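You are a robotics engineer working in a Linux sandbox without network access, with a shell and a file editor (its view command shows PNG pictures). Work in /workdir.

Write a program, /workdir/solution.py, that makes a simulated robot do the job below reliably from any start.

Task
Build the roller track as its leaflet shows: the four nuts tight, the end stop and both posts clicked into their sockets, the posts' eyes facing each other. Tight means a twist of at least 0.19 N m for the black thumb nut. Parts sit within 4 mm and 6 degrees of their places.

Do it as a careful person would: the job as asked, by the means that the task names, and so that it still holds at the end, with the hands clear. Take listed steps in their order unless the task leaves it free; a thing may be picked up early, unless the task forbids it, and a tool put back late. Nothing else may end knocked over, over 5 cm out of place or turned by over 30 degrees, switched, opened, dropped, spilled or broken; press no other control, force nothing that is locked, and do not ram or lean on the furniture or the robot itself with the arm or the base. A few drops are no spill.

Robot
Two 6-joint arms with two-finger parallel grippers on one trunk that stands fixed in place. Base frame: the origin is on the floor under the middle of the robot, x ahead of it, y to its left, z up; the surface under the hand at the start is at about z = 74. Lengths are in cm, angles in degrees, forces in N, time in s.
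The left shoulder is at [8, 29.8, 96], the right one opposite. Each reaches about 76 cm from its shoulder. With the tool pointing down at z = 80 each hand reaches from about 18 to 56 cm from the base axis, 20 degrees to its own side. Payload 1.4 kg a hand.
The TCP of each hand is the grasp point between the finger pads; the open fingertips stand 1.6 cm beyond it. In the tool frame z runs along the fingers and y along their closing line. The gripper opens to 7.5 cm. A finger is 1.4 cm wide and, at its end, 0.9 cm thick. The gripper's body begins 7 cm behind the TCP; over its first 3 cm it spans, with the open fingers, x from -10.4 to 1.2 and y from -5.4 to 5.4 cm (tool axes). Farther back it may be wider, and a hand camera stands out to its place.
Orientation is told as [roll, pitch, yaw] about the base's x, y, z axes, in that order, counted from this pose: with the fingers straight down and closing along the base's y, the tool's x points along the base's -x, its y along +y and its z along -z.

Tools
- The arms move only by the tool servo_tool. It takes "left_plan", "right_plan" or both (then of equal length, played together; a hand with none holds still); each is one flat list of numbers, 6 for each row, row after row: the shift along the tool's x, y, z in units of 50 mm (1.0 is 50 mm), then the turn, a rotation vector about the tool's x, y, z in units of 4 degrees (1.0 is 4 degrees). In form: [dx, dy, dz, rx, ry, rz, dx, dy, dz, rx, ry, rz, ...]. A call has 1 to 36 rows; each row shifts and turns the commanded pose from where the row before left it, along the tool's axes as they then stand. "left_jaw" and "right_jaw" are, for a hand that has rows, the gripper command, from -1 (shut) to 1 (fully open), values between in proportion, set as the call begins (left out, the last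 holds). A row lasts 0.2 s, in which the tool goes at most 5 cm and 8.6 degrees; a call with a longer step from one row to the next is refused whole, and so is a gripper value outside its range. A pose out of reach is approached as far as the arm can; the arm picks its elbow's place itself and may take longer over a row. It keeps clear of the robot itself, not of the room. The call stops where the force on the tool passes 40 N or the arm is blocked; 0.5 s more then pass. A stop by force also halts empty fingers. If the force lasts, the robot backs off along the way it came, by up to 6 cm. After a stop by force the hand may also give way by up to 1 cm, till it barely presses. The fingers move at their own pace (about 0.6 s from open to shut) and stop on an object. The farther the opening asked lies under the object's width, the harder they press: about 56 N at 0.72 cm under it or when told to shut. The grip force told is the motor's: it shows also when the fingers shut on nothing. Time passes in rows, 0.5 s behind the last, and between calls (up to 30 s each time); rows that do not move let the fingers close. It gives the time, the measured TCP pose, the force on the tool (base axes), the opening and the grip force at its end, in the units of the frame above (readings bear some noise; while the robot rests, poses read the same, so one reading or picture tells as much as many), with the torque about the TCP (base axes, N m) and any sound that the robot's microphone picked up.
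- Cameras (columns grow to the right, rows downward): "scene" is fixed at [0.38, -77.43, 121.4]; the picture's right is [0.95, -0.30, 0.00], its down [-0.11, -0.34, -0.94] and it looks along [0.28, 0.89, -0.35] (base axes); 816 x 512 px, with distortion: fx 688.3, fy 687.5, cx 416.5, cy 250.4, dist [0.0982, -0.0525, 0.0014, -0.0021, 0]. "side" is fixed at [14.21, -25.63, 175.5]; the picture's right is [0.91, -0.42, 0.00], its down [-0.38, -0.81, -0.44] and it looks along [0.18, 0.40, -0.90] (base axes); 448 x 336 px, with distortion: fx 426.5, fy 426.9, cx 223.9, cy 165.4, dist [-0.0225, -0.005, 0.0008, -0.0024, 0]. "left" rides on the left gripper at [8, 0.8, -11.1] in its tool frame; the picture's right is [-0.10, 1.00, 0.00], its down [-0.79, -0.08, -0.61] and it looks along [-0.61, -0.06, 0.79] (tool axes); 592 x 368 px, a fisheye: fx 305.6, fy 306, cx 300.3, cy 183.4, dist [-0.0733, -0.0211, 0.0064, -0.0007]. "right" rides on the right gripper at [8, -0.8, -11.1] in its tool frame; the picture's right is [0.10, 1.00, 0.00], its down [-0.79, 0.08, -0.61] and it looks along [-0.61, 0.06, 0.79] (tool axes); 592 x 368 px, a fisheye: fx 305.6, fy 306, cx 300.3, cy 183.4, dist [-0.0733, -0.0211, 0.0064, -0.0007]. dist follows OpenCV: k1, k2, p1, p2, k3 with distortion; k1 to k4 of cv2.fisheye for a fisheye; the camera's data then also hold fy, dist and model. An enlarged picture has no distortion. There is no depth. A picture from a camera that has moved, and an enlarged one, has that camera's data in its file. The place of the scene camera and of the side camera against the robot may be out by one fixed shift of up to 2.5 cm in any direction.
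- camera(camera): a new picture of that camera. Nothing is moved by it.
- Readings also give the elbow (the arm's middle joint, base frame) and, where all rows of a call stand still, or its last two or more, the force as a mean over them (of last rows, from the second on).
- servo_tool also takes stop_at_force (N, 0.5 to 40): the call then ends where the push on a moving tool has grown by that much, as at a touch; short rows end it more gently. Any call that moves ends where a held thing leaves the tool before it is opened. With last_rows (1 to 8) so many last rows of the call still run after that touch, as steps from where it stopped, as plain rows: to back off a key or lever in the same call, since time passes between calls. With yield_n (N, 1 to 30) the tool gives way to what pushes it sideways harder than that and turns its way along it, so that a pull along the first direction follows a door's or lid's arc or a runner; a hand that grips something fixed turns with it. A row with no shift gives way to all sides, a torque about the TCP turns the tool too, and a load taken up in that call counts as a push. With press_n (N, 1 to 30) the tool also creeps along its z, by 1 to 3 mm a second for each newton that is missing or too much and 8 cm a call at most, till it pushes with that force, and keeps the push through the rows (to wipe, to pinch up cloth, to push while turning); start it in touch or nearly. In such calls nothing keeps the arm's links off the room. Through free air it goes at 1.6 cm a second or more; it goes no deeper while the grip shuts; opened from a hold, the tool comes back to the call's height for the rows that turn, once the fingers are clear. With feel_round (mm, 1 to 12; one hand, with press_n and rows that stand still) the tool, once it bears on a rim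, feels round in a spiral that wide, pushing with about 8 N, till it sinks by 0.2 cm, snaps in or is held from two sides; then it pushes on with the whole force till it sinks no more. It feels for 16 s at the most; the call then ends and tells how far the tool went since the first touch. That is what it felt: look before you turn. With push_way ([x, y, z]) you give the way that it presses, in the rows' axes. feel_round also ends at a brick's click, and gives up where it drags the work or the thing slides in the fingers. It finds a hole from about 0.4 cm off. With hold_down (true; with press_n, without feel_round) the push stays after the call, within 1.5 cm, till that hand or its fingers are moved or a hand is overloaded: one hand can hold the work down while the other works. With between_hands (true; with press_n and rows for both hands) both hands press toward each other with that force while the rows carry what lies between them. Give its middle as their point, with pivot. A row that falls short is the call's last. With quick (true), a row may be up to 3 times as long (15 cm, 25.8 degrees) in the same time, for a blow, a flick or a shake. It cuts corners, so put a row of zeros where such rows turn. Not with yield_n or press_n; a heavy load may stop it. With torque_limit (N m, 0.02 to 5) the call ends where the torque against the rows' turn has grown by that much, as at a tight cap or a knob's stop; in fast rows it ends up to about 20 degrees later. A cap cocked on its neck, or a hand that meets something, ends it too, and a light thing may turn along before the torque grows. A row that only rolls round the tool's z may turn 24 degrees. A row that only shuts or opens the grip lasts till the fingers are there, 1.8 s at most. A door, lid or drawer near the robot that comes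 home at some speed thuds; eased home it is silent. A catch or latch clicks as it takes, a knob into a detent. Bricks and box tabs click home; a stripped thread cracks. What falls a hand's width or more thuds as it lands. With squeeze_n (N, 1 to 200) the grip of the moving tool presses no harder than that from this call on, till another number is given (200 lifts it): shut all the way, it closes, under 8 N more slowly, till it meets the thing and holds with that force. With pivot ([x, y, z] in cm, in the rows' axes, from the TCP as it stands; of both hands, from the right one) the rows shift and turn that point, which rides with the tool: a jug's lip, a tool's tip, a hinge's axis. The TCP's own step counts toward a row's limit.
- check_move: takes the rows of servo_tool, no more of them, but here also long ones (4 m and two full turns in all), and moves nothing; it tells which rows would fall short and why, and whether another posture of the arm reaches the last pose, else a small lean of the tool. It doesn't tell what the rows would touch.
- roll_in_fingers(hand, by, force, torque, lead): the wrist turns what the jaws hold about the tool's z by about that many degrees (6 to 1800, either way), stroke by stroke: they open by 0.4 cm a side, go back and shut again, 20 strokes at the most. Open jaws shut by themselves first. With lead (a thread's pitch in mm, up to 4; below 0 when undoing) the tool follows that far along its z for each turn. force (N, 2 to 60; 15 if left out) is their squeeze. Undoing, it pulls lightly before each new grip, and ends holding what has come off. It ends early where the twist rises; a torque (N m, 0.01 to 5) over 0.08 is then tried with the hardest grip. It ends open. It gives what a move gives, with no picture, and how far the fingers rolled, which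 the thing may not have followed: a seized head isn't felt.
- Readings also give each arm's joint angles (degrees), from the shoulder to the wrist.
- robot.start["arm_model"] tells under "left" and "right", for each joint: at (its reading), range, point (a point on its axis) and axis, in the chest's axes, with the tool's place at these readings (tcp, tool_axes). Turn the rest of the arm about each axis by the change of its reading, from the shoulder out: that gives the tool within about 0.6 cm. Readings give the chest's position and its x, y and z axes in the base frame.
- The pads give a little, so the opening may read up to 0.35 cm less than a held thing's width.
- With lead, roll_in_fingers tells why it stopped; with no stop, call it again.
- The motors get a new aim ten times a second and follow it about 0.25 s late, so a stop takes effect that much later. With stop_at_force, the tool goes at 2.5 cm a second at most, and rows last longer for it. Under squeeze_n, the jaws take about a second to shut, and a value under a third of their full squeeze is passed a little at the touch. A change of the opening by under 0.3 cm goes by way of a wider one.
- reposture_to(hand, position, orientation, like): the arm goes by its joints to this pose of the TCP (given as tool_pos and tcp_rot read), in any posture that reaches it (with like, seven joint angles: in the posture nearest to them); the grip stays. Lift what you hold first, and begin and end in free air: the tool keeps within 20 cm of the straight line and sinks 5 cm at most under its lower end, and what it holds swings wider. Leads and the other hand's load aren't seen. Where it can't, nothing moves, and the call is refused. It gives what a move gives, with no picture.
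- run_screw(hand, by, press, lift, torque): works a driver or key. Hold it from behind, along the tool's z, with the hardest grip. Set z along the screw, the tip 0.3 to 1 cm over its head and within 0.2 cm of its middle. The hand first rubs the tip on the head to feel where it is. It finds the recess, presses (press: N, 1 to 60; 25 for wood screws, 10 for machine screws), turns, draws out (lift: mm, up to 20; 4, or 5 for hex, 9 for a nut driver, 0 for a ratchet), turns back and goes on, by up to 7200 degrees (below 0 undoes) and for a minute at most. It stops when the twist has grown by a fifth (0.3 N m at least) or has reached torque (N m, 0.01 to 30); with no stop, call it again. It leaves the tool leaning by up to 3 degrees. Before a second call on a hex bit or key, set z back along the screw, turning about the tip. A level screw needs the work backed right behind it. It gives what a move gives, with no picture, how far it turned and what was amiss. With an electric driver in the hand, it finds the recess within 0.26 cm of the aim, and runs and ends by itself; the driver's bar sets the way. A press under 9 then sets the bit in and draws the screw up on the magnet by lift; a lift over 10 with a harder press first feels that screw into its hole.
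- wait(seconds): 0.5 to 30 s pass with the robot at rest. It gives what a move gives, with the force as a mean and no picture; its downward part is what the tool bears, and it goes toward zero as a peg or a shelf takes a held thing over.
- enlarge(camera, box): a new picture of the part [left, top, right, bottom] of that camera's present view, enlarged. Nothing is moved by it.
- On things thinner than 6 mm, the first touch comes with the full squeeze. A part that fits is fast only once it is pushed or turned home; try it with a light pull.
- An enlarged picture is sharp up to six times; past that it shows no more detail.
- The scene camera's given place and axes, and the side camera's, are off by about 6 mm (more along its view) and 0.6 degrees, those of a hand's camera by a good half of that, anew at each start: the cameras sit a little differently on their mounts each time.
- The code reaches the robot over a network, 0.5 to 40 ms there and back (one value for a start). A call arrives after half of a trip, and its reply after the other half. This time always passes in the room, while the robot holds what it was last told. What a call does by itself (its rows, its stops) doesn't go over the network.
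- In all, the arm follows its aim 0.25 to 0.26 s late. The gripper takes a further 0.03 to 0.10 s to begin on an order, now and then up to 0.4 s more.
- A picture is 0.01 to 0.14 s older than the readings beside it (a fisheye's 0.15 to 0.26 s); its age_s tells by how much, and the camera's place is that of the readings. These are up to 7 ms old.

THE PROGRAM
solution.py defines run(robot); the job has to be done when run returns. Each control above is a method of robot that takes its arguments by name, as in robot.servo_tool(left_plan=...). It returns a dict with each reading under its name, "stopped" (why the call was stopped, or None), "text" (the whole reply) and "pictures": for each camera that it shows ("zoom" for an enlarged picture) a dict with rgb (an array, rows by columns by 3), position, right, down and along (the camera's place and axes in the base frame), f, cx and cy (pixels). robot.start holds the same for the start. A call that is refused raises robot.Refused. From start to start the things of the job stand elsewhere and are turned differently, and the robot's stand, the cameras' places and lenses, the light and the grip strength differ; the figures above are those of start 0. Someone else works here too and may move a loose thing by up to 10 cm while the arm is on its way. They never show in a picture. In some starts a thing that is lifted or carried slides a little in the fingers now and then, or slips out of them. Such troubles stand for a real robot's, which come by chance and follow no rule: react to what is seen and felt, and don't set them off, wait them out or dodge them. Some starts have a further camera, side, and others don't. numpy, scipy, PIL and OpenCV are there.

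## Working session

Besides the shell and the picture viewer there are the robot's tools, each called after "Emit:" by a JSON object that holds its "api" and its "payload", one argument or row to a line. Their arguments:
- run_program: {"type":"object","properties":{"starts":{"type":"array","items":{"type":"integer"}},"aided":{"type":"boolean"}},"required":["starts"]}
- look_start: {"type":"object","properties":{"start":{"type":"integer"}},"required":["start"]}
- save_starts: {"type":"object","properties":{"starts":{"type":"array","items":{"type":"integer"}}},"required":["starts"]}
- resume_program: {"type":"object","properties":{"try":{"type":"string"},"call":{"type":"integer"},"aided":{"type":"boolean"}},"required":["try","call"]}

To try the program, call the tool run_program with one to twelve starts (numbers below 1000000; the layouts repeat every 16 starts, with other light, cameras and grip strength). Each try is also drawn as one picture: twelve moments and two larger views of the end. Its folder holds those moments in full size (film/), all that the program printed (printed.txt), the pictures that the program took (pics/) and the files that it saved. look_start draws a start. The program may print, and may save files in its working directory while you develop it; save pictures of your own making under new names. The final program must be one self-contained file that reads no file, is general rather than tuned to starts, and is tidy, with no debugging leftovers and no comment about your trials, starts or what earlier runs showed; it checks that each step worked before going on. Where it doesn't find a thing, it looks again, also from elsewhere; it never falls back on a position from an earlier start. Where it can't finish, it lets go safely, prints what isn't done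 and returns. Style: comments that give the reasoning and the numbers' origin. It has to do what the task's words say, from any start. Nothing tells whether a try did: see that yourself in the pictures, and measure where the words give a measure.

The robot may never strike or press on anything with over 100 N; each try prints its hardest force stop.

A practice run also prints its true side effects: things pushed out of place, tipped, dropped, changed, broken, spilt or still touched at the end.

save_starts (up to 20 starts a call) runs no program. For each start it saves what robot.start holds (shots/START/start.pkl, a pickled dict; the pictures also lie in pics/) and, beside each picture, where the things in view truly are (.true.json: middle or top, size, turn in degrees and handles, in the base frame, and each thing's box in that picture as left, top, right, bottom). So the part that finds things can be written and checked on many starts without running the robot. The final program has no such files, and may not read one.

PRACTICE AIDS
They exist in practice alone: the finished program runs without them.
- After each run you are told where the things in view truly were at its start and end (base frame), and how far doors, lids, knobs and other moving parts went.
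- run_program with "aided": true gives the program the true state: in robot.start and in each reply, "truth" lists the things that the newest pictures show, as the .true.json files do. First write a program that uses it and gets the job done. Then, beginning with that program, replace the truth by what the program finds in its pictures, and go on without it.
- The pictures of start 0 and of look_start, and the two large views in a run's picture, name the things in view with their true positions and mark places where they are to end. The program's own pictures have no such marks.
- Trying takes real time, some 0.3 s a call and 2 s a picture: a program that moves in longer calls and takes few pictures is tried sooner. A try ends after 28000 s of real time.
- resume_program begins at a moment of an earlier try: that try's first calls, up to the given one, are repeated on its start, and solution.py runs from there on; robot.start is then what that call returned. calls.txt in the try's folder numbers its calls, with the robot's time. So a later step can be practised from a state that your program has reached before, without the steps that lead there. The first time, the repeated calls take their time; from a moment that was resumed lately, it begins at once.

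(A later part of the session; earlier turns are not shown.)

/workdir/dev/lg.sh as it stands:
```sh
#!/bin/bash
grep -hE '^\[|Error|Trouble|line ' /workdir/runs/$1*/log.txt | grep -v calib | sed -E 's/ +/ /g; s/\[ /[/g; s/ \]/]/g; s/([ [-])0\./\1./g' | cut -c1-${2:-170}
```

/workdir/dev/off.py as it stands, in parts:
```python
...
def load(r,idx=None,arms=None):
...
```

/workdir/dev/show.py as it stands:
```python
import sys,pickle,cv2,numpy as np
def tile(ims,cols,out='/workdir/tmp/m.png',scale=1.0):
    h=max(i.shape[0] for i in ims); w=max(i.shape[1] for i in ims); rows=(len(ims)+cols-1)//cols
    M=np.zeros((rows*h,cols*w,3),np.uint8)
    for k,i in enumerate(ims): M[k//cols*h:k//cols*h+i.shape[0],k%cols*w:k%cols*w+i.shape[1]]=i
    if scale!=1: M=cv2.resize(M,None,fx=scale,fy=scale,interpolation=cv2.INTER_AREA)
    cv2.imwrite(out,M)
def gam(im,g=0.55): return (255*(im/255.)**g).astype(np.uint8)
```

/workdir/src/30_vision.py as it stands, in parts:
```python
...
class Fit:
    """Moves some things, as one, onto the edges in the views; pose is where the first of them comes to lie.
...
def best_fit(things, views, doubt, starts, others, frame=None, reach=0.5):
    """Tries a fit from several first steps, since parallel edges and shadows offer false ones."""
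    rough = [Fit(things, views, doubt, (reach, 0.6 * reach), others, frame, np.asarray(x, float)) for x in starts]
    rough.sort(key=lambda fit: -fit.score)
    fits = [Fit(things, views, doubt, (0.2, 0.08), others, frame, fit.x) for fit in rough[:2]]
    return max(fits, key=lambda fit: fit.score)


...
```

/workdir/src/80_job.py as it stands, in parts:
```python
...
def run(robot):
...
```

Emit:
{"api": "run_program", "payload": {
  "starts": [48,49,50,51,52,53,54,55,56,57,58,59]
}}

```text
start 48: the program ran to its end; ended at 2644 s after 946 calls; force stops 1, the hardest at 45 N; side effects: track nut2 on the floor; picture: runs/028_start48/film.png
truly, at the start (base frame, cm): track bed middle [31.3, 27.6, 77.9], turned -95.0 degrees; notched side plate middle [50.4, 30.6, 77.1], turned -111.0 degrees; guide rail middle [50.0, -5.5, 74.6], turned -90.0 degrees; notched side plate middle [55.3, 28.8, 77.1], turned -111.0 degrees; guide rail middle [57.3, 5.8, 74.6], turned -96.0 degrees; track roller middle [29.3, 6.4, 76.0], turned -90.0 degrees; track roller middle [29.3, 2.8, 76.0], turned -90.0 degrees; track roller middle [29.3, -0.8, 76.0], turned -90.0 degrees; track roller middle [29.3, -4.4, 76.0], turned -90.0 degrees; track roller middle [29.3, -8.0, 76.0], turned -90.0 degrees; black thumb nut middle [39.8, 8.9, 74.7], turned 82.0 degrees; black thumb nut middle [39.9, -10.7, 74.7], turned -100.0 degrees; black thumb nut middle [21.8, -5.5, 74.7], turned -131.0 degrees; black thumb nut middle [42.1, -16.2, 74.7], turned -91.0 degrees; light sender middle [45.4, 6.0, 78.2], turned 102.0 degrees; reflector post middle [43.0, -2.4, 78.2], turned -102.0 degrees
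truly, at the end (base frame, cm): track bed middle [31.3, 27.6, 77.9], turned -95.0 degrees; notched side plate middle [34.9, 27.3, 77.3], turned 85.0 degrees; guide rail middle [27.8, 27.9, 80.2], turned 85.0 degrees; notched side plate middle [27.7, 28.0, 77.3], turned 85.0 degrees; guide rail middle [34.9, 27.3, 80.2], turned -95.0 degrees; track roller middle [31.9, 34.8, 78.4], turned -95.0 degrees; track roller middle [31.5, 31.2, 78.4], turned -95.0 degrees; track roller middle [31.2, 27.7, 78.4], turned -95.0 degrees; track roller middle [30.9, 24.1, 78.4], turned -95.0 degrees; track roller middle [30.5, 20.5, 78.4], turned -95.0 degrees; black thumb nut middle [34.0, 16.5, 81.5], turned -53.0 degrees; black thumb nut middle [26.8, 17.1, 81.5], turned -54.0 degrees; black thumb nut middle [32.3, -5.4, 0.7], turned -36.0 degrees; black thumb nut middle [35.8, 38.0, 81.5], turned 5.0 degrees; light sender middle [45.4, 6.0, 78.2], turned 102.0 degrees; reflector post middle [51.2, 14.2, 78.2], turned 179.0 degrees
Trouble: the rail does not show where it was
Trouble: the nut is not rightly between the fingers, which shut to 0.0 cm
Trouble: the nut is not rightly between the fingers, which shut to 0.0 cm
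Trouble: the nut is not rightly between the fingers, which shut to 0.0 cm
Trouble: the nut is not rightly between the fingers, which shut to 0.0 cm
Trouble: not found: nut
Trouble: not found: nut
Trouble: the nut does not show where it was
Stopped: a nut could not be put in
Not done: nut, stop, reflector, sender

start 49: the program ran to its end; ended at 2661 s after 1011 calls; force stops 0; side effects: none; picture: runs/028_start49/film.png
truly, at the start (base frame, cm): track bed middle [43.9, 29.2, 77.9], turned -93.0 degrees; notched side plate middle [57.0, 21.1, 77.1], turned -91.0 degrees; guide rail middle [61.7, -4.5, 74.6], turned -91.0 degrees; notched side plate middle [62.2, 21.0, 77.1], turned -91.0 degrees; guide rail middle [67.2, -9.8, 74.6], turned -94.0 degrees; track roller middle [38.8, 2.6, 76.0], turned -83.0 degrees; track roller middle [39.2, -1.0, 76.0], turned -83.0 degrees; track roller middle [39.7, -4.5, 76.0], turned -83.0 degrees; track roller middle [40.1, -8.1, 76.0], turned -83.0 degrees; track roller middle [40.6, -11.7, 76.0], turned -83.0 degrees; black thumb nut middle [41.1, 11.2, 74.7], turned -69.0 degrees; black thumb nut middle [48.2, -11.5, 74.7], turned 85.0 degrees; black thumb nut middle [55.5, -16.2, 74.7], turned 92.0 degrees; black thumb nut middle [57.5, 2.1, 74.7], turned -31.0 degrees; light sender middle [48.3, -4.6, 78.2], turned 26.0 degrees; reflector post middle [68.8, 32.8, 78.2], turned 125.0 degrees
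truly, at the end (base frame, cm): track bed middle [43.9, 29.2, 77.9], turned -93.0 degrees; notched side plate middle [47.5, 29.0, 77.3], turned 87.0 degrees; guide rail middle [47.4, 29.0, 80.2], turned 87.0 degrees; notched side plate middle [40.3, 29.4, 77.3], turned 87.0 degrees; guide rail middle [40.3, 29.4, 80.2], turned 87.0 degrees; track roller middle [44.1, 36.4, 78.4], turned -93.0 degrees; track roller middle [44.1, 32.8, 78.4], turned -93.0 degrees; track roller middle [44.0, 29.2, 78.4], turned -93.0 degrees; track roller middle [43.6, 25.6, 78.4], turned -93.0 degrees; track roller middle [43.6, 22.0, 78.4], turned -93.0 degrees; black thumb nut middle [46.9, 18.2, 81.5], turned 171.0 degrees; black thumb nut middle [48.1, 39.8, 81.5], turned 145.0 degrees; black thumb nut middle [40.9, 40.2, 81.5], turned 148.0 degrees; black thumb nut middle [39.7, 18.7, 81.5], turned -112.0 degrees; light sender middle [37.8, 29.6, 79.2], turned -93.0 degrees; reflector post middle [50.0, 28.9, 79.2], turned -93.0 degrees
The last look does not show a plate in its seat.
The last look does not show a plate in its seat.
All parts are put in.

start 50: the program ran to its end; ended at 3861 s after 1488 calls; force stops 0; side effects: none; picture: runs/028_start50/film.png
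truly, at the start (base frame, cm): track bed middle [33.9, 32.3, 77.9], turned -95.0 degrees; notched side plate middle [46.7, 31.0, 77.1], turned -90.0 degrees; guide rail middle [53.2, 2.1, 74.6], turned 93.0 degrees; notched side plate middle [51.9, 31.0, 77.1], turned -90.0 degrees; guide rail middle [58.2, 8.6, 74.6], turned -87.0 degrees; track roller middle [31.1, 12.6, 76.0], turned -91.0 degrees; track roller middle [31.1, 9.0, 76.0], turned -91.0 degrees; track roller middle [31.1, 5.4, 76.0], turned -91.0 degrees; track roller middle [31.0, 1.8, 76.0], turned -91.0 degrees; track roller middle [31.0, -1.8, 76.0], turned -91.0 degrees; black thumb nut middle [57.1, 28.2, 74.7], turned 37.0 degrees; black thumb nut middle [50.3, 44.9, 74.7], turned 158.0 degrees; black thumb nut middle [45.5, 4.2, 74.7], turned 36.0 degrees; black thumb nut middle [33.3, -7.6, 74.7], turned 103.0 degrees; light sender middle [56.7, 23.6, 78.2], turned 83.0 degrees; reflector post middle [42.4, 14.3, 78.2], turned -72.0 degrees
truly, at the end (base frame, cm): track bed middle [33.9, 32.3, 77.9], turned -95.0 degrees; notched side plate middle [37.5, 32.0, 77.3], turned 85.0 degrees; guide rail middle [37.5, 32.1, 80.2], turned 85.0 degrees; notched side plate middle [30.3, 32.7, 77.3], turned 85.0 degrees; guide rail middle [30.3, 32.6, 80.2], turned 85.0 degrees; track roller middle [34.4, 39.5, 78.4], turned -95.0 degrees; track roller middle [34.1, 35.9, 78.4], turned -95.0 degrees; track roller middle [33.8, 32.3, 78.4], turned -95.0 degrees; track roller middle [33.6, 28.8, 78.4], turned -95.0 degrees; track roller middle [33.3, 25.1, 78.4], turned -95.0 degrees; black thumb nut middle [31.2, 43.4, 81.5], turned 7.0 degrees; black thumb nut middle [36.6, 21.2, 81.5],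 turned -107.0 degrees; black thumb nut middle [38.4, 42.8, 81.5], turned 91.0 degrees; black thumb nut middle [29.5, 21.8, 81.5], turned -50.0 degrees; light sender middle [56.7, 23.6, 78.2], turned 83.0 degrees; reflector post middle [42.4, 14.3, 78.2], turned -72.0 degrees
Trouble: the stop does not go in
Trouble: the stop does not go in
Trouble: the stop does not go in
Trouble: the stop does not go in
Trouble: the stop does not go in
Stopped: a stop could not be put in
Not done: stop, reflector, sender

start 51: the program ran to its end; ended at 3994 s after 1512 calls; force stops 0; side effects: none; picture: runs/028_start51/film.png
truly, at the start (base frame, cm): track bed middle [34.3, 36.5, 77.9], turned 91.0 degrees; notched side plate middle [50.2, 37.5, 77.1], turned -108.0 degrees; guide rail middle [50.5, -10.6, 74.6], turned -2.0 degrees; notched side plate middle [55.1, 35.9, 77.1], turned -108.0 degrees; guide rail middle [54.7, 6.8, 74.6], turned 120.0 degrees; track roller middle [29.8, 12.2, 76.0], turned -93.0 degrees; track roller middle [29.7, 8.6, 76.0], turned -93.0 degrees; track roller middle [29.5, 5.0, 76.0], turned -93.0 degrees; track roller middle [29.3, 1.4, 76.0], turned -93.0 degrees; track roller middle [29.2, -2.2, 76.0], turned -93.0 degrees; black thumb nut middle [58.4, 21.6, 74.7], turned 124.0 degrees; black thumb nut middle [20.4, 5.2, 74.7], turned -171.0 degrees; black thumb nut middle [22.4, 22.5, 74.7], turned -41.0 degrees; black thumb nut middle [22.5, -11.8, 74.7], turned -129.0 degrees; light sender middle [32.5, 19.0, 78.2], turned -160.0 degrees; reflector post middle [44.0, 20.0, 78.2], turned -4.0 degrees
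truly, at the end (base frame, cm): track bed middle [34.3, 36.5, 77.9], turned 91.0 degrees; notched side plate middle [30.7, 36.3, 77.3], turned -89.0 degrees; guide rail middle [37.9, 36.5, 80.2], turned 91.0 degrees; notched side plate middle [37.9, 36.5, 77.3], turned -89.0 degrees; guide rail middle [30.7, 36.3, 80.2], turned 91.0 degrees; track roller middle [34.3, 29.2, 78.4], turned -89.0 degrees; track roller middle [34.2, 32.7, 78.4], turned -89.0 degrees; track roller middle [34.2, 36.3, 78.4], turned -89.0 degrees; track roller middle [34.1, 39.9, 78.4], turned -89.0 degrees; track roller middle [34.1, 43.6, 78.4], turned -89.0 degrees; black thumb nut middle [30.9, 25.6, 81.5], turned -52.0 degrees; black thumb nut middle [37.7, 47.3, 81.5], turned -100.0 degrees; black thumb nut middle [30.5, 47.2, 81.5], turned -52.0 degrees; black thumb nut middle [38.1, 25.7, 81.5], turned 9.0 degrees; light sender middle [40.4, 36.6, 79.2], turned 91.0 degrees; reflector post middle [28.2, 36.3, 79.2], turned 91.0 degrees
Trouble: the rail does not go in
Trouble: the rail does not go in
Trouble: the rail slipped out of the fingers
Trouble: the stop does not go in
Trouble: the stop does not go in
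The last look does not show a plate in its seat.
The last look does not show a plate in its seat.
All parts are put in.

start 52: the program ran to its end; ended at 2786 s after 978 calls; force stops 0; side effects: none; picture: runs/028_start52/film.png
truly, at the start (base frame, cm): track bed middle [44.6, 27.1, 77.9], turned -90.0 degrees; notched side plate middle [59.2, 30.0, 77.1], turned -92.0 degrees; guide rail middle [62.9, 1.6, 74.6], turned -85.0 degrees; notched side plate middle [64.4, 29.8, 77.1], turned -92.0 degrees; guide rail middle [67.2, 1.0, 74.6], turned -90.0 degrees; track roller middle [42.4, 5.8, 76.0], turned -96.0 degrees; track roller middle [42.1, 2.3, 76.0], turned -96.0 degrees; track roller middle [41.7, -1.3, 76.0], turned -96.0 degrees; track roller middle [41.4, -4.9, 76.0], turned -96.0 degrees; track roller middle [41.0, -8.5, 76.0], turned -96.0 degrees; black thumb nut middle [32.0, 19.3, 74.7], turned 167.0 degrees; black thumb nut middle [31.9, -9.8, 74.7], turned -114.0 degrees; black thumb nut middle [55.4, 8.8, 74.7], turned -49.0 degrees; black thumb nut middle [45.4, -14.8, 74.7], turned -32.0 degrees; light sender middle [53.6, -7.6, 78.2], turned -113.0 degrees; reflector post middle [35.8, -14.8, 78.2], turned 65.0 degrees
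truly, at the end (base frame, cm): track bed middle [44.6, 27.1, 77.9], turned -90.0 degrees; notched side plate middle [48.2, 27.0, 77.3], turned 90.0 degrees; guide rail middle [48.2, 27.0, 80.2], turned 90.0 degrees; notched side plate middle [40.9, 27.1, 77.3], turned 90.0 degrees; guide rail middle [41.0, 27.0, 80.2], turned 90.0 degrees; track roller middle [44.5, 34.3, 78.4], turned -90.0 degrees; track roller middle [44.4, 30.6, 78.4], turned -91.0 degrees; track roller middle [44.5, 27.1, 78.4], turned -91.0 degrees; track roller middle [44.5, 23.5, 78.4], turned -91.0 degrees; track roller middle [44.5, 19.9, 78.4], turned -90.0 degrees; black thumb nut middle [48.2, 16.3, 81.5], turned 3.0 degrees; black thumb nut middle [41.0, 16.3, 81.5], turned -53.0 degrees; black thumb nut middle [48.2, 37.9, 81.5], turned -62.0 degrees; black thumb nut middle [41.0, 37.9, 81.5], turned 18.0 degrees; light sender middle [53.6, -7.6, 78.2], turned -113.0 degrees; reflector post middle [51.9, 9.2, 78.2], turned 135.0 degrees
Trouble: the nut slipped out of the fingers
Trouble: the nut is not rightly between the fingers, which shut to 1.3 cm
Trouble: the nut is not rightly between the fingers, which shut to 1.2 cm
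Trouble: the nut does not get tight
Trouble: the nut does not get tight
Stopped: a nut could not be put in
Not done: nut, stop, reflector, sender

start 53: the program ran to its end; ended at 4985 s after 1842 calls; force stops 0; side effects: none; picture: runs/028_start53/film.png
truly, at the start (base frame, cm): track bed middle [43.3, 34.0, 77.9], turned -81.0 degrees; notched side plate middle [56.8, 24.9, 77.1], turned -92.0 degrees; guide rail middle [59.7, 0.3, 74.6], turned -74.0 degrees; notched side plate middle [62.0, 24.7, 77.1], turned -92.0 degrees; guide rail middle [68.0, 13.3, 74.6], turned 97.0 degrees; track roller middle [39.3, 6.5, 76.0], turned -90.0 degrees; track roller middle [39.3, 2.9, 76.0], turned -90.0 degrees; track roller middle [39.3, -0.7, 76.0], turned -90.0 degrees; track roller middle [39.3, -4.3, 76.0], turned -90.0 degrees; track roller middle [39.3, -7.9, 76.0], turned -90.0 degrees; black thumb nut middle [34.1, 13.2, 74.7], turned 100.0 degrees; black thumb nut middle [50.5, -14.1, 74.7], turned -140.0 degrees; black thumb nut middle [40.3, 12.4, 74.7], turned 127.0 degrees; black thumb nut middle [31.7, 5.0, 74.7], turned 135.0 degrees; light sender middle [48.5, -8.9, 78.2], turned -15.0 degrees; reflector post middle [67.1, -7.9, 78.2], turned -155.0 degrees
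truly, at the end (base frame, cm): track bed middle [43.3, 34.0, 77.9], turned -81.0 degrees; notched side plate middle [46.9, 34.6, 77.3], turned 99.0 degrees; guide rail middle [46.9, 34.5, 80.2], turned -81.0 degrees; notched side plate middle [39.8, 33.5, 77.3], turned 99.0 degrees; guide rail middle [39.7, 33.5, 80.2], turned -81.0 degrees; track roller middle [42.3, 41.2, 78.4], turned -82.0 degrees; track roller middle [42.7, 37.5, 78.4], turned -82.0 degrees; track roller middle [43.4, 34.1, 78.4], turned -81.0 degrees; track roller middle [44.0, 30.5, 78.4], turned -81.0 degrees; track roller middle [44.4, 26.9, 78.4], turned -81.0 degrees; black thumb nut middle [48.5, 23.9, 81.5], turned 121.0 degrees; black thumb nut middle [38.2, 44.2, 81.5], turned 51.0 degrees; black thumb nut middle [45.3, 45.3, 81.5], turned 150.0 degrees; black thumb nut middle [41.4, 22.8, 81.5], turned 172.0 degrees; light sender middle [48.5, -8.9, 78.2], turned -15.0 degrees; reflector post middle [67.1, -7.9, 78.2], turned -155.0 degrees
Trouble: the rail slipped out of the fingers
Trouble: the rail does not go in
Trouble: the stop does not go in
Trouble: the stop does not go in
Trouble: the stop does not go in
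Trouble: the stop does not go in
Trouble: the stop does not go in
Stopped: a stop could not be put in
Not done: stop, reflector, sender

start 54: the program ran to its end; ended at 3250 s after 1151 calls; force stops 0; side effects: none; picture: runs/028_start54/film.png
truly, at the start (base frame, cm): track bed middle [34.1, 14.6, 77.9], turned -90.0 degrees; notched side plate middle [49.3, 18.8, 77.1], turned -100.0 degrees; guide rail middle [52.4, -9.0, 74.6], turned -90.0 degrees; notched side plate middle [54.4, 17.8, 77.1], turned -100.0 degrees; guide rail middle [58.1, -9.3, 74.6], turned -89.0 degrees; track roller middle [29.3, -3.7, 76.0], turned -97.0 degrees; track roller middle [28.9, -7.2, 76.0], turned -97.0 degrees; track roller middle [28.5, -10.8, 76.0], turned -97.0 degrees; track roller middle [28.0, -14.4, 76.0], turned -97.0 degrees; track roller middle [27.6, -18.0, 76.0], turned -97.0 degrees; black thumb nut middle [50.4, -24.7, 74.7], turned -98.0 degrees; black thumb nut middle [48.1, -2.0, 74.7], turned 89.0 degrees; black thumb nut middle [39.9, -5.0, 74.7], turned -18.0 degrees; black thumb nut middle [40.7, -25.6, 74.7], turned -154.0 degrees; light sender middle [40.4, -13.6, 78.2], turned 154.0 degrees; reflector post middle [42.2, -18.8, 78.2], turned 72.0 degrees
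truly, at the end (base frame, cm): track bed middle [34.1, 14.6, 77.9], turned -90.0 degrees; notched side plate middle [37.7, 14.7, 77.3], turned 89.0 degrees; guide rail middle [37.7, 14.7, 80.2], turned -90.0 degrees; notched side plate middle [30.5, 14.8, 77.3], turned 90.0 degrees; guide rail middle [30.5, 14.7, 80.2], turned -91.0 degrees; track roller middle [34.0, 22.0, 78.4], turned -90.0 degrees; track roller middle [34.0, 18.4, 78.4], turned -90.0 degrees; track roller middle [34.0, 14.8, 78.4], turned -90.0 degrees; track roller middle [34.2, 11.2, 78.4], turned 90.0 degrees; track roller middle [33.9, 7.6, 78.4], turned 90.0 degrees; black thumb nut middle [50.4, -24.7, 74.7], turned -98.0 degrees; black thumb nut middle [30.4, 3.9, 81.5], turned 152.0 degrees; black thumb nut middle [37.6, 3.8, 81.5], turned 173.0 degrees; black thumb nut middle [37.8, 25.5, 81.5], turned 133.0 degrees; light sender middle [40.4, -13.6, 78.2], turned 154.0 degrees; reflector post middle [42.2, -18.8, 78.2], turned 72.0 degrees
Trouble: the rail does not show where it was
Trouble: the nut slipped out of the fingers
Trouble: the nut does not get tight
Trouble: the nut does not get tight
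Trouble: the nut does not get tight
Trouble: the nut does not get tight
Stopped: a nut could not be put in
Not done: nut, nut, stop, reflector, sender

start 55: the program ran to its end; ended at 632 s after 210 calls; force stops 0; side effects: none; picture: runs/028_start55/film.png
truly, at the start (base frame, cm): track bed middle [32.1, 19.2, 77.9], turned -85.0 degrees; notched side plate middle [45.1, 19.0, 77.1], turned -88.0 degrees; guide rail middle [52.2, -9.0, 74.6], turned -83.0 degrees; notched side plate middle [50.3, 19.2, 77.1], turned -88.0 degrees; guide rail middle [58.2, -6.2, 74.6], turned -84.0 degrees; track roller middle [26.8, -1.4, 76.0], turned -92.0 degrees; track roller middle [26.7, -5.0, 76.0], turned -92.0 degrees; track roller middle [26.6, -8.6, 76.0], turned -92.0 degrees; track roller middle [26.5, -12.2, 76.0], turned -92.0 degrees; track roller middle [26.3, -15.8, 76.0], turned -92.0 degrees; black thumb nut middle [55.9, 30.0, 74.7], turned -93.0 degrees; black thumb nut middle [38.1, 0.0, 74.7], turned -168.0 degrees; black thumb nut middle [34.6, -16.8, 74.7], turned 29.0 degrees; black thumb nut middle [45.3, -13.1, 74.7], turned 173.0 degrees; light sender middle [43.4, 2.0, 78.2], turned 156.0 degrees; reflector post middle [57.0, 11.5, 78.2], turned -95.0 degrees
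truly, at the end (base frame, cm): track bed middle [32.1, 19.2, 77.9], turned -85.0 degrees; notched side plate middle [35.6, 19.4, 77.3], turned 95.0 degrees; guide rail middle [52.2, -9.0, 74.6], turned -83.0 degrees; notched side plate middle [28.4, 18.9, 77.3], turned 95.0 degrees; guide rail middle [58.2, -6.2, 74.6], turned -84.0 degrees; track roller middle [31.3, 26.4, 78.4], turned -86.0 degrees; track roller middle [31.6, 22.7, 78.4], turned 94.0 degrees; track roller middle [31.9, 19.2, 78.4], turned 94.0 degrees; track roller middle [26.4, -12.5, 76.0], turned -92.0 degrees; track roller middle [26.3, -16.1, 76.0], turned -92.0 degrees; black thumb nut middle [55.9, 30.0, 74.7], turned -93.0 degrees; black thumb nut middle [38.1, 0.0, 74.7], turned -168.0 degrees; black thumb nut middle [34.6, -16.8, 74.7], turned 29.0 degrees; black thumb nut middle [45.3, -13.1, 74.7], turned 173.0 degrees; light sender middle [43.4, 2.0, 78.2], turned 156.0 degrees; reflector post middle [57.0, 11.5, 78.2], turned -95.0 degrees
Trouble: the roller is not rightly between the fingers, which shut to 0.0 cm
Trouble: the roller cannot be brought to its seat from where it seems to be
Trouble: the roller cannot be brought to its seat from where it seems to be
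Trouble: the roller cannot be brought to its seat from where it seems to be
Trouble: the roller cannot be brought to its seat from where it seems to be
Trouble: the roller cannot be brought to its seat from where it seems to be
Stopped: a roller could not be put in
Not done: roller, roller, rail, rail, nut, nut, nut, nut, stop, reflector, sender

start 56: the program ran to its end; ended at 1289 s after 674 calls; force stops 0; side effects: none; picture: runs/028_start56/film.png
truly, at the start (base frame, cm): track bed middle [29.9, 24.7, 77.9], turned -88.0 degrees; notched side plate middle [42.3, 25.9, 77.1], turned -93.0 degrees; guide rail middle [46.3, 0.7, 74.6], turned -89.0 degrees; notched side plate middle [47.5, 25.6, 77.1], turned -93.0 degrees; guide rail middle [53.7, -0.8, 74.6], turned -92.0 degrees; track roller middle [22.7, 6.3, 76.0], turned -93.0 degrees; track roller middle [22.5, 2.7, 76.0], turned -93.0 degrees; track roller middle [22.3, -0.9, 76.0], turned -93.0 degrees; track roller middle [22.1, -4.5, 76.0], turned -93.0 degrees; track roller middle [21.9, -8.1, 76.0], turned -93.0 degrees; black thumb nut middle [34.5, -11.3, 74.7], turned 138.0 degrees; black thumb nut middle [49.0, -17.6, 74.7], turned -68.0 degrees; black thumb nut middle [53.3, 26.2, 74.7], turned 145.0 degrees; black thumb nut middle [39.9, -1.7, 74.7], turned -27.0 degrees; light sender middle [33.9, -6.2, 78.2], turned -126.0 degrees; reflector post middle [33.6, 8.1, 78.2], turned 8.0 degrees
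truly, at the end (base frame, cm): track bed middle [29.9, 24.7, 77.9], turned -88.0 degrees; notched side plate middle [33.5, 24.9, 77.3], turned 92.0 degrees; guide rail middle [46.3, 0.7, 74.6], turned -89.0 degrees; notched side plate middle [26.3, 24.6, 77.3], turned 92.0 degrees; guide rail middle [53.7, -0.8, 74.6], turned -92.0 degrees; track roller middle [22.7, 6.2, 76.0], turned -93.0 degrees; track roller middle [22.4, 2.6, 76.0], turned -93.0 degrees; track roller middle [22.3, -0.9, 76.0], turned -93.0 degrees; track roller middle [22.1, -4.5, 76.0], turned -93.0 degrees; track roller middle [21.9, -8.1, 76.0], turned -93.0 degrees; black thumb nut middle [34.5, -11.3, 74.7], turned 138.0 degrees; black thumb nut middle [49.0, -17.6, 74.7], turned -68.0 degrees; black thumb nut middle [53.3, 26.2, 74.7], turned 145.0 degrees; black thumb nut middle [39.9, -1.7, 74.7], turned -27.0 degrees; light sender middle [33.9, -6.2, 78.2], turned -126.0 degrees; reflector post middle [40.7, 4.8, 78.2], turned -90.0 degrees
Trouble: the roller does not go in
Trouble: the roller does not go in
Trouble: the roller does not go in
Trouble: the roller does not go in
Trouble: the roller does not go in
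Stopped: a roller could not be put in
Not done: roller, roller, roller, roller, roller, rail, rail, nut, nut, nut, nut, stop, reflector, sender

start 57: the program ran to its end; ended at 3202 s after 1122 calls; force stops 0; side effects: none; picture: runs/028_start57/film.png
truly, at the start (base frame, cm): track bed middle [37.8, 10.5, 77.9], turned -96.0 degrees; notched side plate middle [50.8, 20.1, 77.1], turned -88.0 degrees; guide rail middle [57.8, -12.7, 74.6], turned -93.0 degrees; notched side plate middle [56.0, 20.3, 77.1], turned -88.0 degrees; guide rail middle [61.9, -16.6, 74.6], turned -89.0 degrees; track roller middle [34.9, -9.6, 76.0], turned -91.0 degrees; track roller middle [34.9, -13.2, 76.0], turned -91.0 degrees; track roller middle [34.8, -16.8, 76.0], turned -91.0 degrees; track roller middle [34.7, -20.4, 76.0], turned -91.0 degrees; track roller middle [34.6, -24.0, 76.0], turned -91.0 degrees; black thumb nut middle [54.9, 3.3, 74.7], turned 102.0 degrees; black thumb nut middle [50.5, -4.2, 74.7], turned 51.0 degrees; black thumb nut middle [27.2, -8.2, 74.7], turned -177.0 degrees; black thumb nut middle [57.7, -31.7, 74.7], turned 152.0 degrees; light sender middle [44.2, -22.6, 78.2], turned 92.0 degrees; reflector post middle [48.7, -28.5, 78.2], turned -112.0 degrees
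truly, at the end (base frame, cm): track bed middle [37.8, 10.5, 77.9], turned -96.0 degrees; notched side plate middle [41.4, 10.1, 77.3], turned 84.0 degrees; guide rail middle [41.4, 10.1, 80.2], turned -96.0 degrees; notched side plate middle [34.2, 10.9, 77.3], turned 84.0 degrees; guide rail middle [34.1, 10.8, 80.2], turned -96.0 degrees; track roller middle [38.5, 17.7, 78.4], turned -96.0 degrees; track roller middle [38.1, 14.1, 78.4], turned -96.0 degrees; track roller middle [37.7, 10.6, 78.4], turned -96.0 degrees; track roller middle [37.4, 7.0, 78.4], turned -96.0 degrees; track roller middle [36.9, 3.4, 78.4], turned -96.0 degrees; black thumb nut middle [40.3, -0.6, 81.5], turned 39.0 degrees; black thumb nut middle [33.1, 0.1, 81.5], turned 108.0 degrees; black thumb nut middle [44.0, 1.7, 75.7], turned 104.0 degrees; black thumb nut middle [42.5, 20.8, 81.5], turned 148.0 degrees; light sender middle [44.2, -22.6, 78.2], turned 92.0 degrees; reflector post middle [51.7, 3.1, 78.2], turned -121.0 degrees
Trouble: the nut is not on its stud
Trouble: not found: nut
Trouble: not found: nut
Trouble: the nut does not show where it was
Trouble: the nut cannot be brought to its seat from where it seems to be
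Trouble: the nut cannot be brought to its seat from where it seems to be
Trouble: the nut cannot be brought to its seat from where it seems to be
Trouble: the nut cannot be brought to its seat from where it seems to be
Stopped: a nut could not be put in
Not done: nut, stop, reflector, sender

start 58: the program ran to its end; ended at 2933 s after 1129 calls; force stops 0; side effects: none; picture: runs/028_start58/film.png
truly, at the start (base frame, cm): track bed middle [35.5, 19.5, 77.9], turned -89.0 degrees; notched side plate middle [53.3, 30.4, 77.1], turned -107.0 degrees; guide rail middle [57.4, -4.0, 74.6], turned -90.0 degrees; notched side plate middle [58.2, 28.9, 77.1], turned -107.0 degrees; guide rail middle [61.9, 0.1, 74.6], turned -91.0 degrees; track roller middle [35.7, 0.5, 76.0], turned -98.0 degrees; track roller middle [35.2, -3.0, 76.0], turned -98.0 degrees; track roller middle [34.7, -6.6, 76.0], turned -98.0 degrees; track roller middle [34.1, -10.2, 76.0], turned -98.0 degrees; track roller middle [33.6, -13.7, 76.0], turned -98.0 degrees; black thumb nut middle [44.8, 0.9, 74.7], turned -87.0 degrees; black thumb nut middle [46.7, -9.8, 74.7], turned -63.0 degrees; black thumb nut middle [53.4, 15.5, 74.7], turned -101.0 degrees; black thumb nut middle [52.1, -3.9, 74.7], turned 174.0 degrees; light sender middle [53.0, -9.9, 78.2], turned 68.0 degrees; reflector post middle [49.7, 0.8, 78.2], turned -98.0 degrees
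truly, at the end (base frame, cm): track bed middle [35.2, 19.5, 77.9], turned -88.0 degrees; notched side plate middle [38.7, 19.7, 77.3], turned 92.0 degrees; guide rail middle [38.8, 19.6, 80.2], turned -87.0 degrees; notched side plate middle [31.6, 19.4, 77.3], turned -88.0 degrees; guide rail middle [31.6, 19.4, 80.2], turned -88.0 degrees; track roller middle [34.8, 26.8, 78.4], turned -87.0 degrees; track roller middle [34.9, 23.2, 78.4], turned -88.0 degrees; track roller middle [35.0, 19.6, 78.4], turned -88.0 degrees; track roller middle [35.2, 16.0, 78.4], turned -88.0 degrees; track roller middle [35.3, 12.4, 78.4], turned -88.0 degrees; black thumb nut middle [39.3, 8.9, 81.5], turned -46.0 degrees; black thumb nut middle [38.3, 30.4, 81.5], turned 180.0 degrees; black thumb nut middle [32.1, 8.6, 81.5], turned 69.0 degrees; black thumb nut middle [31.1, 30.1, 81.5], turned -4.0 degrees; light sender middle [29.0, 19.2, 79.2], turned -87.0 degrees; reflector post middle [41.3, 19.8, 79.2], turned -87.0 degrees
Trouble: the nut does not go in
The last look does not show a plate in its seat.
The last look does not show a plate in its seat.
All parts are put in.

start 59: the program ran to its end; ended at 3018 s after 1147 calls; force stops 0; side effects: none; picture: runs/028_start59/film.png
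truly, at the start (base frame, cm): track bed middle [37.7, 10.5, 77.9], turned -97.0 degrees; notched side plate middle [52.9, 11.8, 77.1], turned -89.0 degrees; guide rail middle [57.8, -12.6, 74.6], turned -84.0 degrees; notched side plate middle [58.1, 11.9, 77.1], turned -89.0 degrees; guide rail middle [63.7, -16.7, 74.6], turned -88.0 degrees; track roller middle [34.0, -9.2, 76.0], turned -94.0 degrees; track roller middle [33.7, -12.8, 76.0], turned -94.0 degrees; track roller middle [33.5, -16.4, 76.0], turned -94.0 degrees; track roller middle [33.2, -20.0, 76.0], turned -94.0 degrees; track roller middle [33.0, -23.6, 76.0], turned -94.0 degrees; black thumb nut middle [42.9, -8.0, 74.7], turned 29.0 degrees; black thumb nut middle [30.2, -29.2, 74.7], turned 10.0 degrees; black thumb nut middle [43.1, -24.3, 74.7], turned -7.0 degrees; black thumb nut middle [49.7, -8.3, 74.7], turned -119.0 degrees; light sender middle [39.3, -30.2, 78.2], turned -88.0 degrees; reflector post middle [63.3, 15.0, 78.2], turned -144.0 degrees
truly, at the end (base frame, cm): track bed middle [37.8, 10.5, 77.9], turned -97.0 degrees; notched side plate middle [41.3, 10.2, 77.3], turned 83.0 degrees; guide rail middle [41.3, 10.2, 80.2], turned -97.0 degrees; notched side plate middle [34.1, 11.0, 77.3], turned -97.0 degrees; guide rail middle [34.2, 10.9, 80.2], turned -97.0 degrees; track roller middle [38.5, 17.8, 78.4], turned -96.0 degrees; track roller middle [38.1, 14.2, 78.4], turned -96.0 degrees; track roller middle [37.6, 10.6, 78.4], turned -96.0 degrees; track roller middle [37.2, 7.1, 78.4], turned -96.0 degrees; track roller middle [36.8, 3.4, 78.4], turned -96.0 degrees; black thumb nut middle [40.1, -0.6, 81.5], turned 64.0 degrees; black thumb nut middle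 [42.6, 20.9, 81.5], turned -172.0 degrees; black thumb nut middle [35.4, 21.7, 81.5], turned 80.0 degrees; black thumb nut middle [32.9, 0.2, 81.5], turned -163.0 degrees; light sender middle [39.3, -30.2, 78.2], turned -88.0 degrees; reflector post middle [63.3, 15.0, 78.2], turned -144.0 degrees
Trouble: the stop does not go in
Trouble: the stop does not go in
Trouble: the stop slipped out of the fingers
Trouble: the stop cannot be brought to its seat from where it seems to be
Trouble: the stop cannot be brought to its seat from where it seems to be
Stopped: a stop could not be put in
Not done: stop, reflector, sender
```

```bash
cd /workdir; mkdir -p tmp/src_028; cp src/* tmp/src_028; for s in 49 50 51 53 58 59; do echo == $s; dev/lg.sh 028_start$s 400 | sed -n '/PLAN stop/,/CHECK stop/p' | grep -E "PLAN|TROUBLE|peck|pressed" | sed -E 's/ v([-0-9]+)\]/ v\1]/; s/(peck . \S+) \[(\S+ \S+ \S+).*\] \[(.*)\]/\1 \2 F\3/; s/pressed \[.*\]/pressed/' | head -14; done
```

```text
== 49
[1570.5 v188] PLAN stop right 2.75 [47.95 -18.74 77.4] [. . 7.] tilt 26 0 0 [48.5 1.5]
[1638.9 v193] PLAN nut right 2.95 [48.11 -11.4 74.7] [-.46 -.17 2.06] tilt 18 6 0 [41. 10.5]
[1684.1 v198] PLAN nut left .14 [41.14 10.53 74.88] [. . 1.95] tilt 0 0 0 
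[1740.3 v207] peck 0 0 .08 .07 .7 F-1.5 -.9 4.9 
[1970.5 v209] PLAN nut right 1.03 [55.66 -16.15 74.7] [-.49 . 2.06] tilt 18 0 0 [41. 10.5]
[2013.3 v214] PLAN nut left .02 [41.25 10.82 74.94] [. . 1.95] tilt 0 0 0 
[2072.3 v223] peck 0 0 .04 .04 .66 F-1.9 -.1 2.8 
[2304.5 v225] PLAN stop left 1.30 [48.85 1.74 77.64] [. . 7.] tilt 18 0 0 
[2367.8 v236] peck 0 0 -. -.14 .61 F-5.6 -.1 3.6 
[2381.3 v238] pressed snap
== 50
[1787.1 v173] PLAN stop left 1.30 [48.01 -4.5 77.42] [. . 7.] tilt 26 0 0 
[1855.3 v184] peck 0 0 -.05 -.3 .44 F-8.4 .7 13. 
[1881.1 v188] peck 0 0 .01 -.27 .13 F-6.2 1.3 4.7 
[1904.4 v192] peck 0 0 -.03 -.2 .21 F-2.3 . -.7 
[1925.3 v196] peck 1 0 -.02 -.23 .12 F-2. 1. .4 
[1952.1 v200] peck 1 180 -.02 -.23 .16 F-3.2 .8 .6 
[1983.6 v204] peck 1 60 .04 -.23 .23 F-1.4 -.2 -.4 
[2006.9 v208] peck 1 240 -.03 -.21 .15 F-2.5 .3 .7 
[2034.9 v212] peck 1 120 . -.35 .45 F-10.3 1.9 10.6 
[2062.9 v216] peck 1 300 -.04 -.29 .11 F-1.2 .5 -.5 
[2074.8 v216] TROUBLE the stop does not go in 
[2091.0 v218] PLAN stop left 1.07 [50.3 14.97 77.69] [. . 7.] tilt 6 0 0 
[2150.8 v229] peck 0 0 .03 -.08 .49 F-4.1 1.5 2.8 
[2169.3 v231] pressed 
== 51
[2604.7 v283] PLAN stop left 1.07 [31.4 -7.26 77.41] [. . 7.] tilt 6 0 0 
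[2670.3 v294] peck 0 0 .02 -.03 .48 F-2.4 -1.4 2.6 
[2692.4 v296] pressed 
[2712.2 v300] peck 0 0 -. .02 .47 F-3.6 -.6 5.3 
[2735.4 v302] pressed 
[2762.3 v306] peck 0 0 -. -.04 .38 F-1.9 -1.3 2.9 
[2783.5 v308] pressed 
[2811.1 v312] peck 1 0 .01 -.02 .39 F-1.8 -1.7 1.4 
[2832.1 v314] pressed 
[2855.1 v318] peck 1 180 -. -.05 .39 F-2.2 .1 1.1 
[2874.0 v320] pressed 
[2899.5 v324] peck 1 60 -.02 .01 .46 F-3.3 -.4 3.7 
[2921.3 v326] pressed 
[2951.4 v330] peck 1 240 .02 -.04 .36 F-2.4 -1.4 1.5 
== 53
[2525.9 v250] PLAN stop left 1.07 [47.19 15.48 77.42] [. . 7.] tilt 6 0 0 
[2604.8 v261] peck 0 0 .03 .1 .31 F-2.9 .9 .5 
[2631.1 v263] pressed 
[2664.8 v267] peck 0 0 .05 .16 .35 F-2.3 .4 -.6 
[2686.6 v269] pressed 
[2720.0 v273] peck 0 0 -. -.2 .53 F-2.8 .5 7.4 
[2741.2 v275] pressed 
[2771.6 v279] peck 1 0 .01 -.29 .59 F-2.2 .8 3.9 
[2797.4 v283] peck 1 180 .02 .09 .35 F-2.3 1. .9 
[2819.8 v285] pressed 
[2848.7 v289] peck 1 60 -.03 -.2 .6 F-2.5 2.2 4.7 
[2872.6 v291] pressed 
[2900.9 v295] peck 1 240 -.02 .11 .43 F-2.8 -.4 -.2 
[2926.7 v297] pressed 
== 58
[2565.1 v274] PLAN stop right .97 [46.64 -18.16 77.41] [. . 7.] tilt 18 0 0 
[2626.5 v285] peck 0 0 -.16 .05 .7 F-1.9 -1.7 1.4 
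[2641.4 v289] peck 0 0 -.04 .08 .56 F-2. -2.8 .7 
[2647.0 v291] pressed snap
== 59
[2019.2 v197] PLAN stop right 1.07 [50.59 -15.88 77.41] [. . 7.] tilt 6 0 0 
[2098.0 v208] peck 0 0 . .04 .31 F.5 -.7 .7 
[2125.5 v210] pressed 
[2150.2 v214] peck 0 0 .06 .02 .56 F-2.1 -2.1 -.2 
[2173.8 v216] pressed 
[2202.0 v220] peck 0 0 .02 .05 .32 F-2.3 -3. -.4 
[2226.7 v222] pressed 
[2251.6 v226] peck 1 0 .01 -.19 .71 F-.8 -1.9 4.1 
[2274.0 v230] peck 1 180 .07 .06 .29 F-1.8 -1.1 -.1 
[2296.4 v232] pressed 
[2317.6 v236] peck 1 60 -. .01 .58 F-1.9 -2. .1 
[2339.3 v238] pressed 
[2364.1 v242] peck 1 240 -.01 .05 .45 F-2. -3.3 1.4 
[2384.7 v244] pressed 
```

```bash
cd /workdir; for s in 48 49 50 51 52 53 54 55 56 57 58 59; do d=runs/028_start$s; echo $s $(stat -c %y $d/views/0.pkl | cut -c12-19) $(stat -c %y $d/ck_*survey.pkl | cut -c12-19) $(stat -c %y $d/log.txt | cut -c12-19) views $(ls $d/views | wc -l) pics $(ls $d/pics | wc -l) $(grep CHECK $d/log.txt | tail -1) $(grep "CHECK survey" $d/log.txt); done; nproc; free -g | head -2; ls runs/028_start49/pics | head -8; grep CHECK runs/028_start49/log.txt | tr '\n' ' '; df -h /workdir | tail -1
```

```text
48 16:25:54 16:34:13 17:57:47 views 273 pics 554 [2637.5 v272] CHECK trouble cpu 825 [143.7 v18] CHECK survey cpu 69
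49 16:26:30 16:34:54 18:04:56 views 276 pics 560 [2625.7 v272] CHECK sender15 cpu 848 [141.3 v17] CHECK survey cpu 77
50 16:25:23 16:33:14 19:15:50 views 451 pics 910 [3839.6 v448] CHECK trouble cpu 1669 [130.0 v17] CHECK survey cpu 68
51 16:25:21 16:32:45 19:13:28 views 469 pics 946 [3961.1 v465] CHECK sender15 cpu 1679 [127.2 v17] CHECK survey cpu 64
52 16:25:55 16:34:35 18:07:26 views 206 pics 420 [2781.1 v205] CHECK trouble cpu 651 [137.3 v17] CHECK survey cpu 78
53 16:25:21 16:33:27 19:48:51 views 548 pics 1104 [4966.9 v545] CHECK trouble cpu 2284 [131.0 v17] CHECK survey cpu 73
54 16:25:55 16:34:06 18:17:17 views 225 pics 458 [3242.5 v224] CHECK trouble cpu 610 [130.9 v17] CHECK survey cpu 71
55 16:26:30 16:34:32 17:06:06 views 90 pics 188 [598.2 v89] CHECK trouble cpu 463 [131.1 v17] CHECK survey cpu 70
56 16:26:30 16:34:24 17:33:02 views 328 pics 664 [1270.3 v325] CHECK trouble cpu 709 [132.0 v17] CHECK survey cpu 64
57 16:25:50 16:34:13 18:11:34 views 357 pics 722 [3185.8 v356] CHECK trouble cpu 950 [135.2 v17] CHECK survey cpu 74
58 16:25:21 16:33:54 18:23:16 views 329 pics 666 [2898.8 v325] CHECK sender15 cpu 1023 [143.3 v17] CHECK survey cpu 76
59 16:26:30 16:34:51 18:29:44 views 318 pics 644 [3006.1 v317] CHECK trouble cpu 1133 [143.3 v17] CHECK survey cpu 75
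2
               total        used        free      shared  buff/cache   available
Mem:               3           0           3           0           0           3
000_left.json
000_left.png
000_right.json
000_right.png
000_scene.json
000_scene.png
000_side.json
000_side.png
[141.3 v17] CHECK survey cpu 77 [187.5 v29] CHECK plate0 cpu 89 [239.9 v41] CHECK plate1 cpu 101 [285.3 v53] CHECK roller2 cpu 116 [342.2 v65] CHECK roller3 cpu 138 [391.3 v77] CHECK roller4 cpu 160 [446.5 v89] CHECK roller5 cpu 177 [494.4 v101] CHECK roller6 cpu 198 [618.9 v118] CHECK rail7 cpu 248 [926.8 v154] CHECK rail8 cpu 404 [1239.0 v169] CHECK nut9 cpu 461 [1570.5 v188] CHECK nut10 cpu 539 [1970.5 v209] CHECK nut11 cpu 636 [2304.5 v225] CHECK nut12 cpu 689 [2392.5 v239] CHECK stop13 cpu 733 [2516.6 v258] CHECK reflector14 cpu 787 [2625.7 v272] CHECK sender15 cpu 848 /dev/vda        252G  3.5G   78G   5% /
```

```bash
cd /workdir; d=runs/028_start53; for i in 440 460 480 500 520 540; do echo $i $(stat -c %y $d/views/$i.pkl | cut -c12-19) $(grep -m1 " v$i\]" $d/log.txt | cut -c1-16); done; grep CHECK $d/log.txt | tail -4;  cd dev; cat > prof.py <<'E'
from off import *
import cProfile,pstats
LOG=lambda *a:None
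V=load('028_start53',[260,261])
v=V[0]; print([x.meta['side'] for x in V], v.rgb.shape, len(v.things))
T=v.things; bed=T[0]; G=[bed]+[t for t in T if t.holder is bed]
def f():
    t=time.time(); a=Fit(G,[v],(.25,.25,.15,.17,.17,.6),(0.3,.15,.08),T); print('bed',time.time()-t,a.score,a.count,a.x)
    t=time.time(); a=Fit(G,[V[1]],(1.5,1.5,.4,.8,.8,.8),(0.5,.2,.08),T); print('watch',time.time()-t,a.score,a.count,a.x)
    h=v.arm.held
    starts = [(x, 0, z, 0, pitch, 0) for x, z in ((0, 0), (0, 0.45), (0.4, 0.2), (-0.4, 0.2)) for pitch in (0, -2.5, 2.5)]
    t=time.time(); a=best_fit([h], V, (0.4, 0.04, 0.3, 0.3, 3, 0.3), starts, T, v.tool, 0.3); print('grip',time.time()-t,a.score,a.count,a.x)
f()
cProfile.run('f()','/tmp/p'); pstats.Stats('/tmp/p').sort_stats('tottime').print_stats(14)
E
python3 prof.py | cut -c1-150 | grep -v "^$"
```

```text
440 19:14:10 [4134.8 v440] wa
460 19:19:57 [4282.0 v460] wa
480 19:25:47 [4433.8 v480] wa
500 19:31:08 [4591.3 v500] lo
520 19:38:25 [4760.0 v520] lo
540 19:46:30 [4918.2 v540] lo
[3531.7 v366] CHECK trouble cpu 1438
[4024.9 v425] CHECK trouble cpu 1732
[4504.4 v486] CHECK trouble cpu 1995
[4966.9 v545] CHECK trouble cpu 2284
['left', 'right'] (592, 592, 3) 25
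bed 0.3807227611541748 0.752321661239397 750 [-0.04 -0.02 -0.03 -0.04  0.08  0.04]
watch 0.4501035213470459 0.11294426641909161 917 [ 1.1  -0.45  0.36 -0.57 -0.04  0.24]
grip 0.7393717765808105 0.410661751921113 157 [ 0.02  0.05 -0.08  0.01 -0.04  0.15]
bed 0.4356834888458252 0.752321661239397 750 [-0.04 -0.02 -0.03 -0.04  0.08  0.04]
watch 0.5600144863128662 0.11294426641909161 917 [ 1.1  -0.45  0.36 -0.57 -0.04  0.24]
grip 0.969735860824585 0.410661751921113 157 [ 0.02  0.05 -0.08  0.01 -0.04  0.15]
Mon Dec 21 19:53:00 2026    /tmp/p
         749417 function calls (748593 primitive calls) in 1.967 seconds
   Ordered by: internal time
   List reduced from 246 to 14 due to restriction <14>
   ncalls  tottime  percall  cumtime  percall filename:lineno(function)
     1667    0.261    0.000    0.383    0.000 src:166(hides)
      140    0.217    0.002    1.576    0.011 src:409(outline)
     9644    0.096    0.000    0.150    0.000 src:74(inv)
     3334    0.092    0.000    0.092    0.000 {method 'reduceat' of 'numpy.ufunc' objects}
     9780    0.084    0.000    0.089    0.000 src:80(apply)
    13435    0.083    0.000    0.083    0.000 {method 'reduce' of 'numpy.ufunc' objects}
     4402    0.031    0.000    0.109    0.000 src:88(unit)
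```

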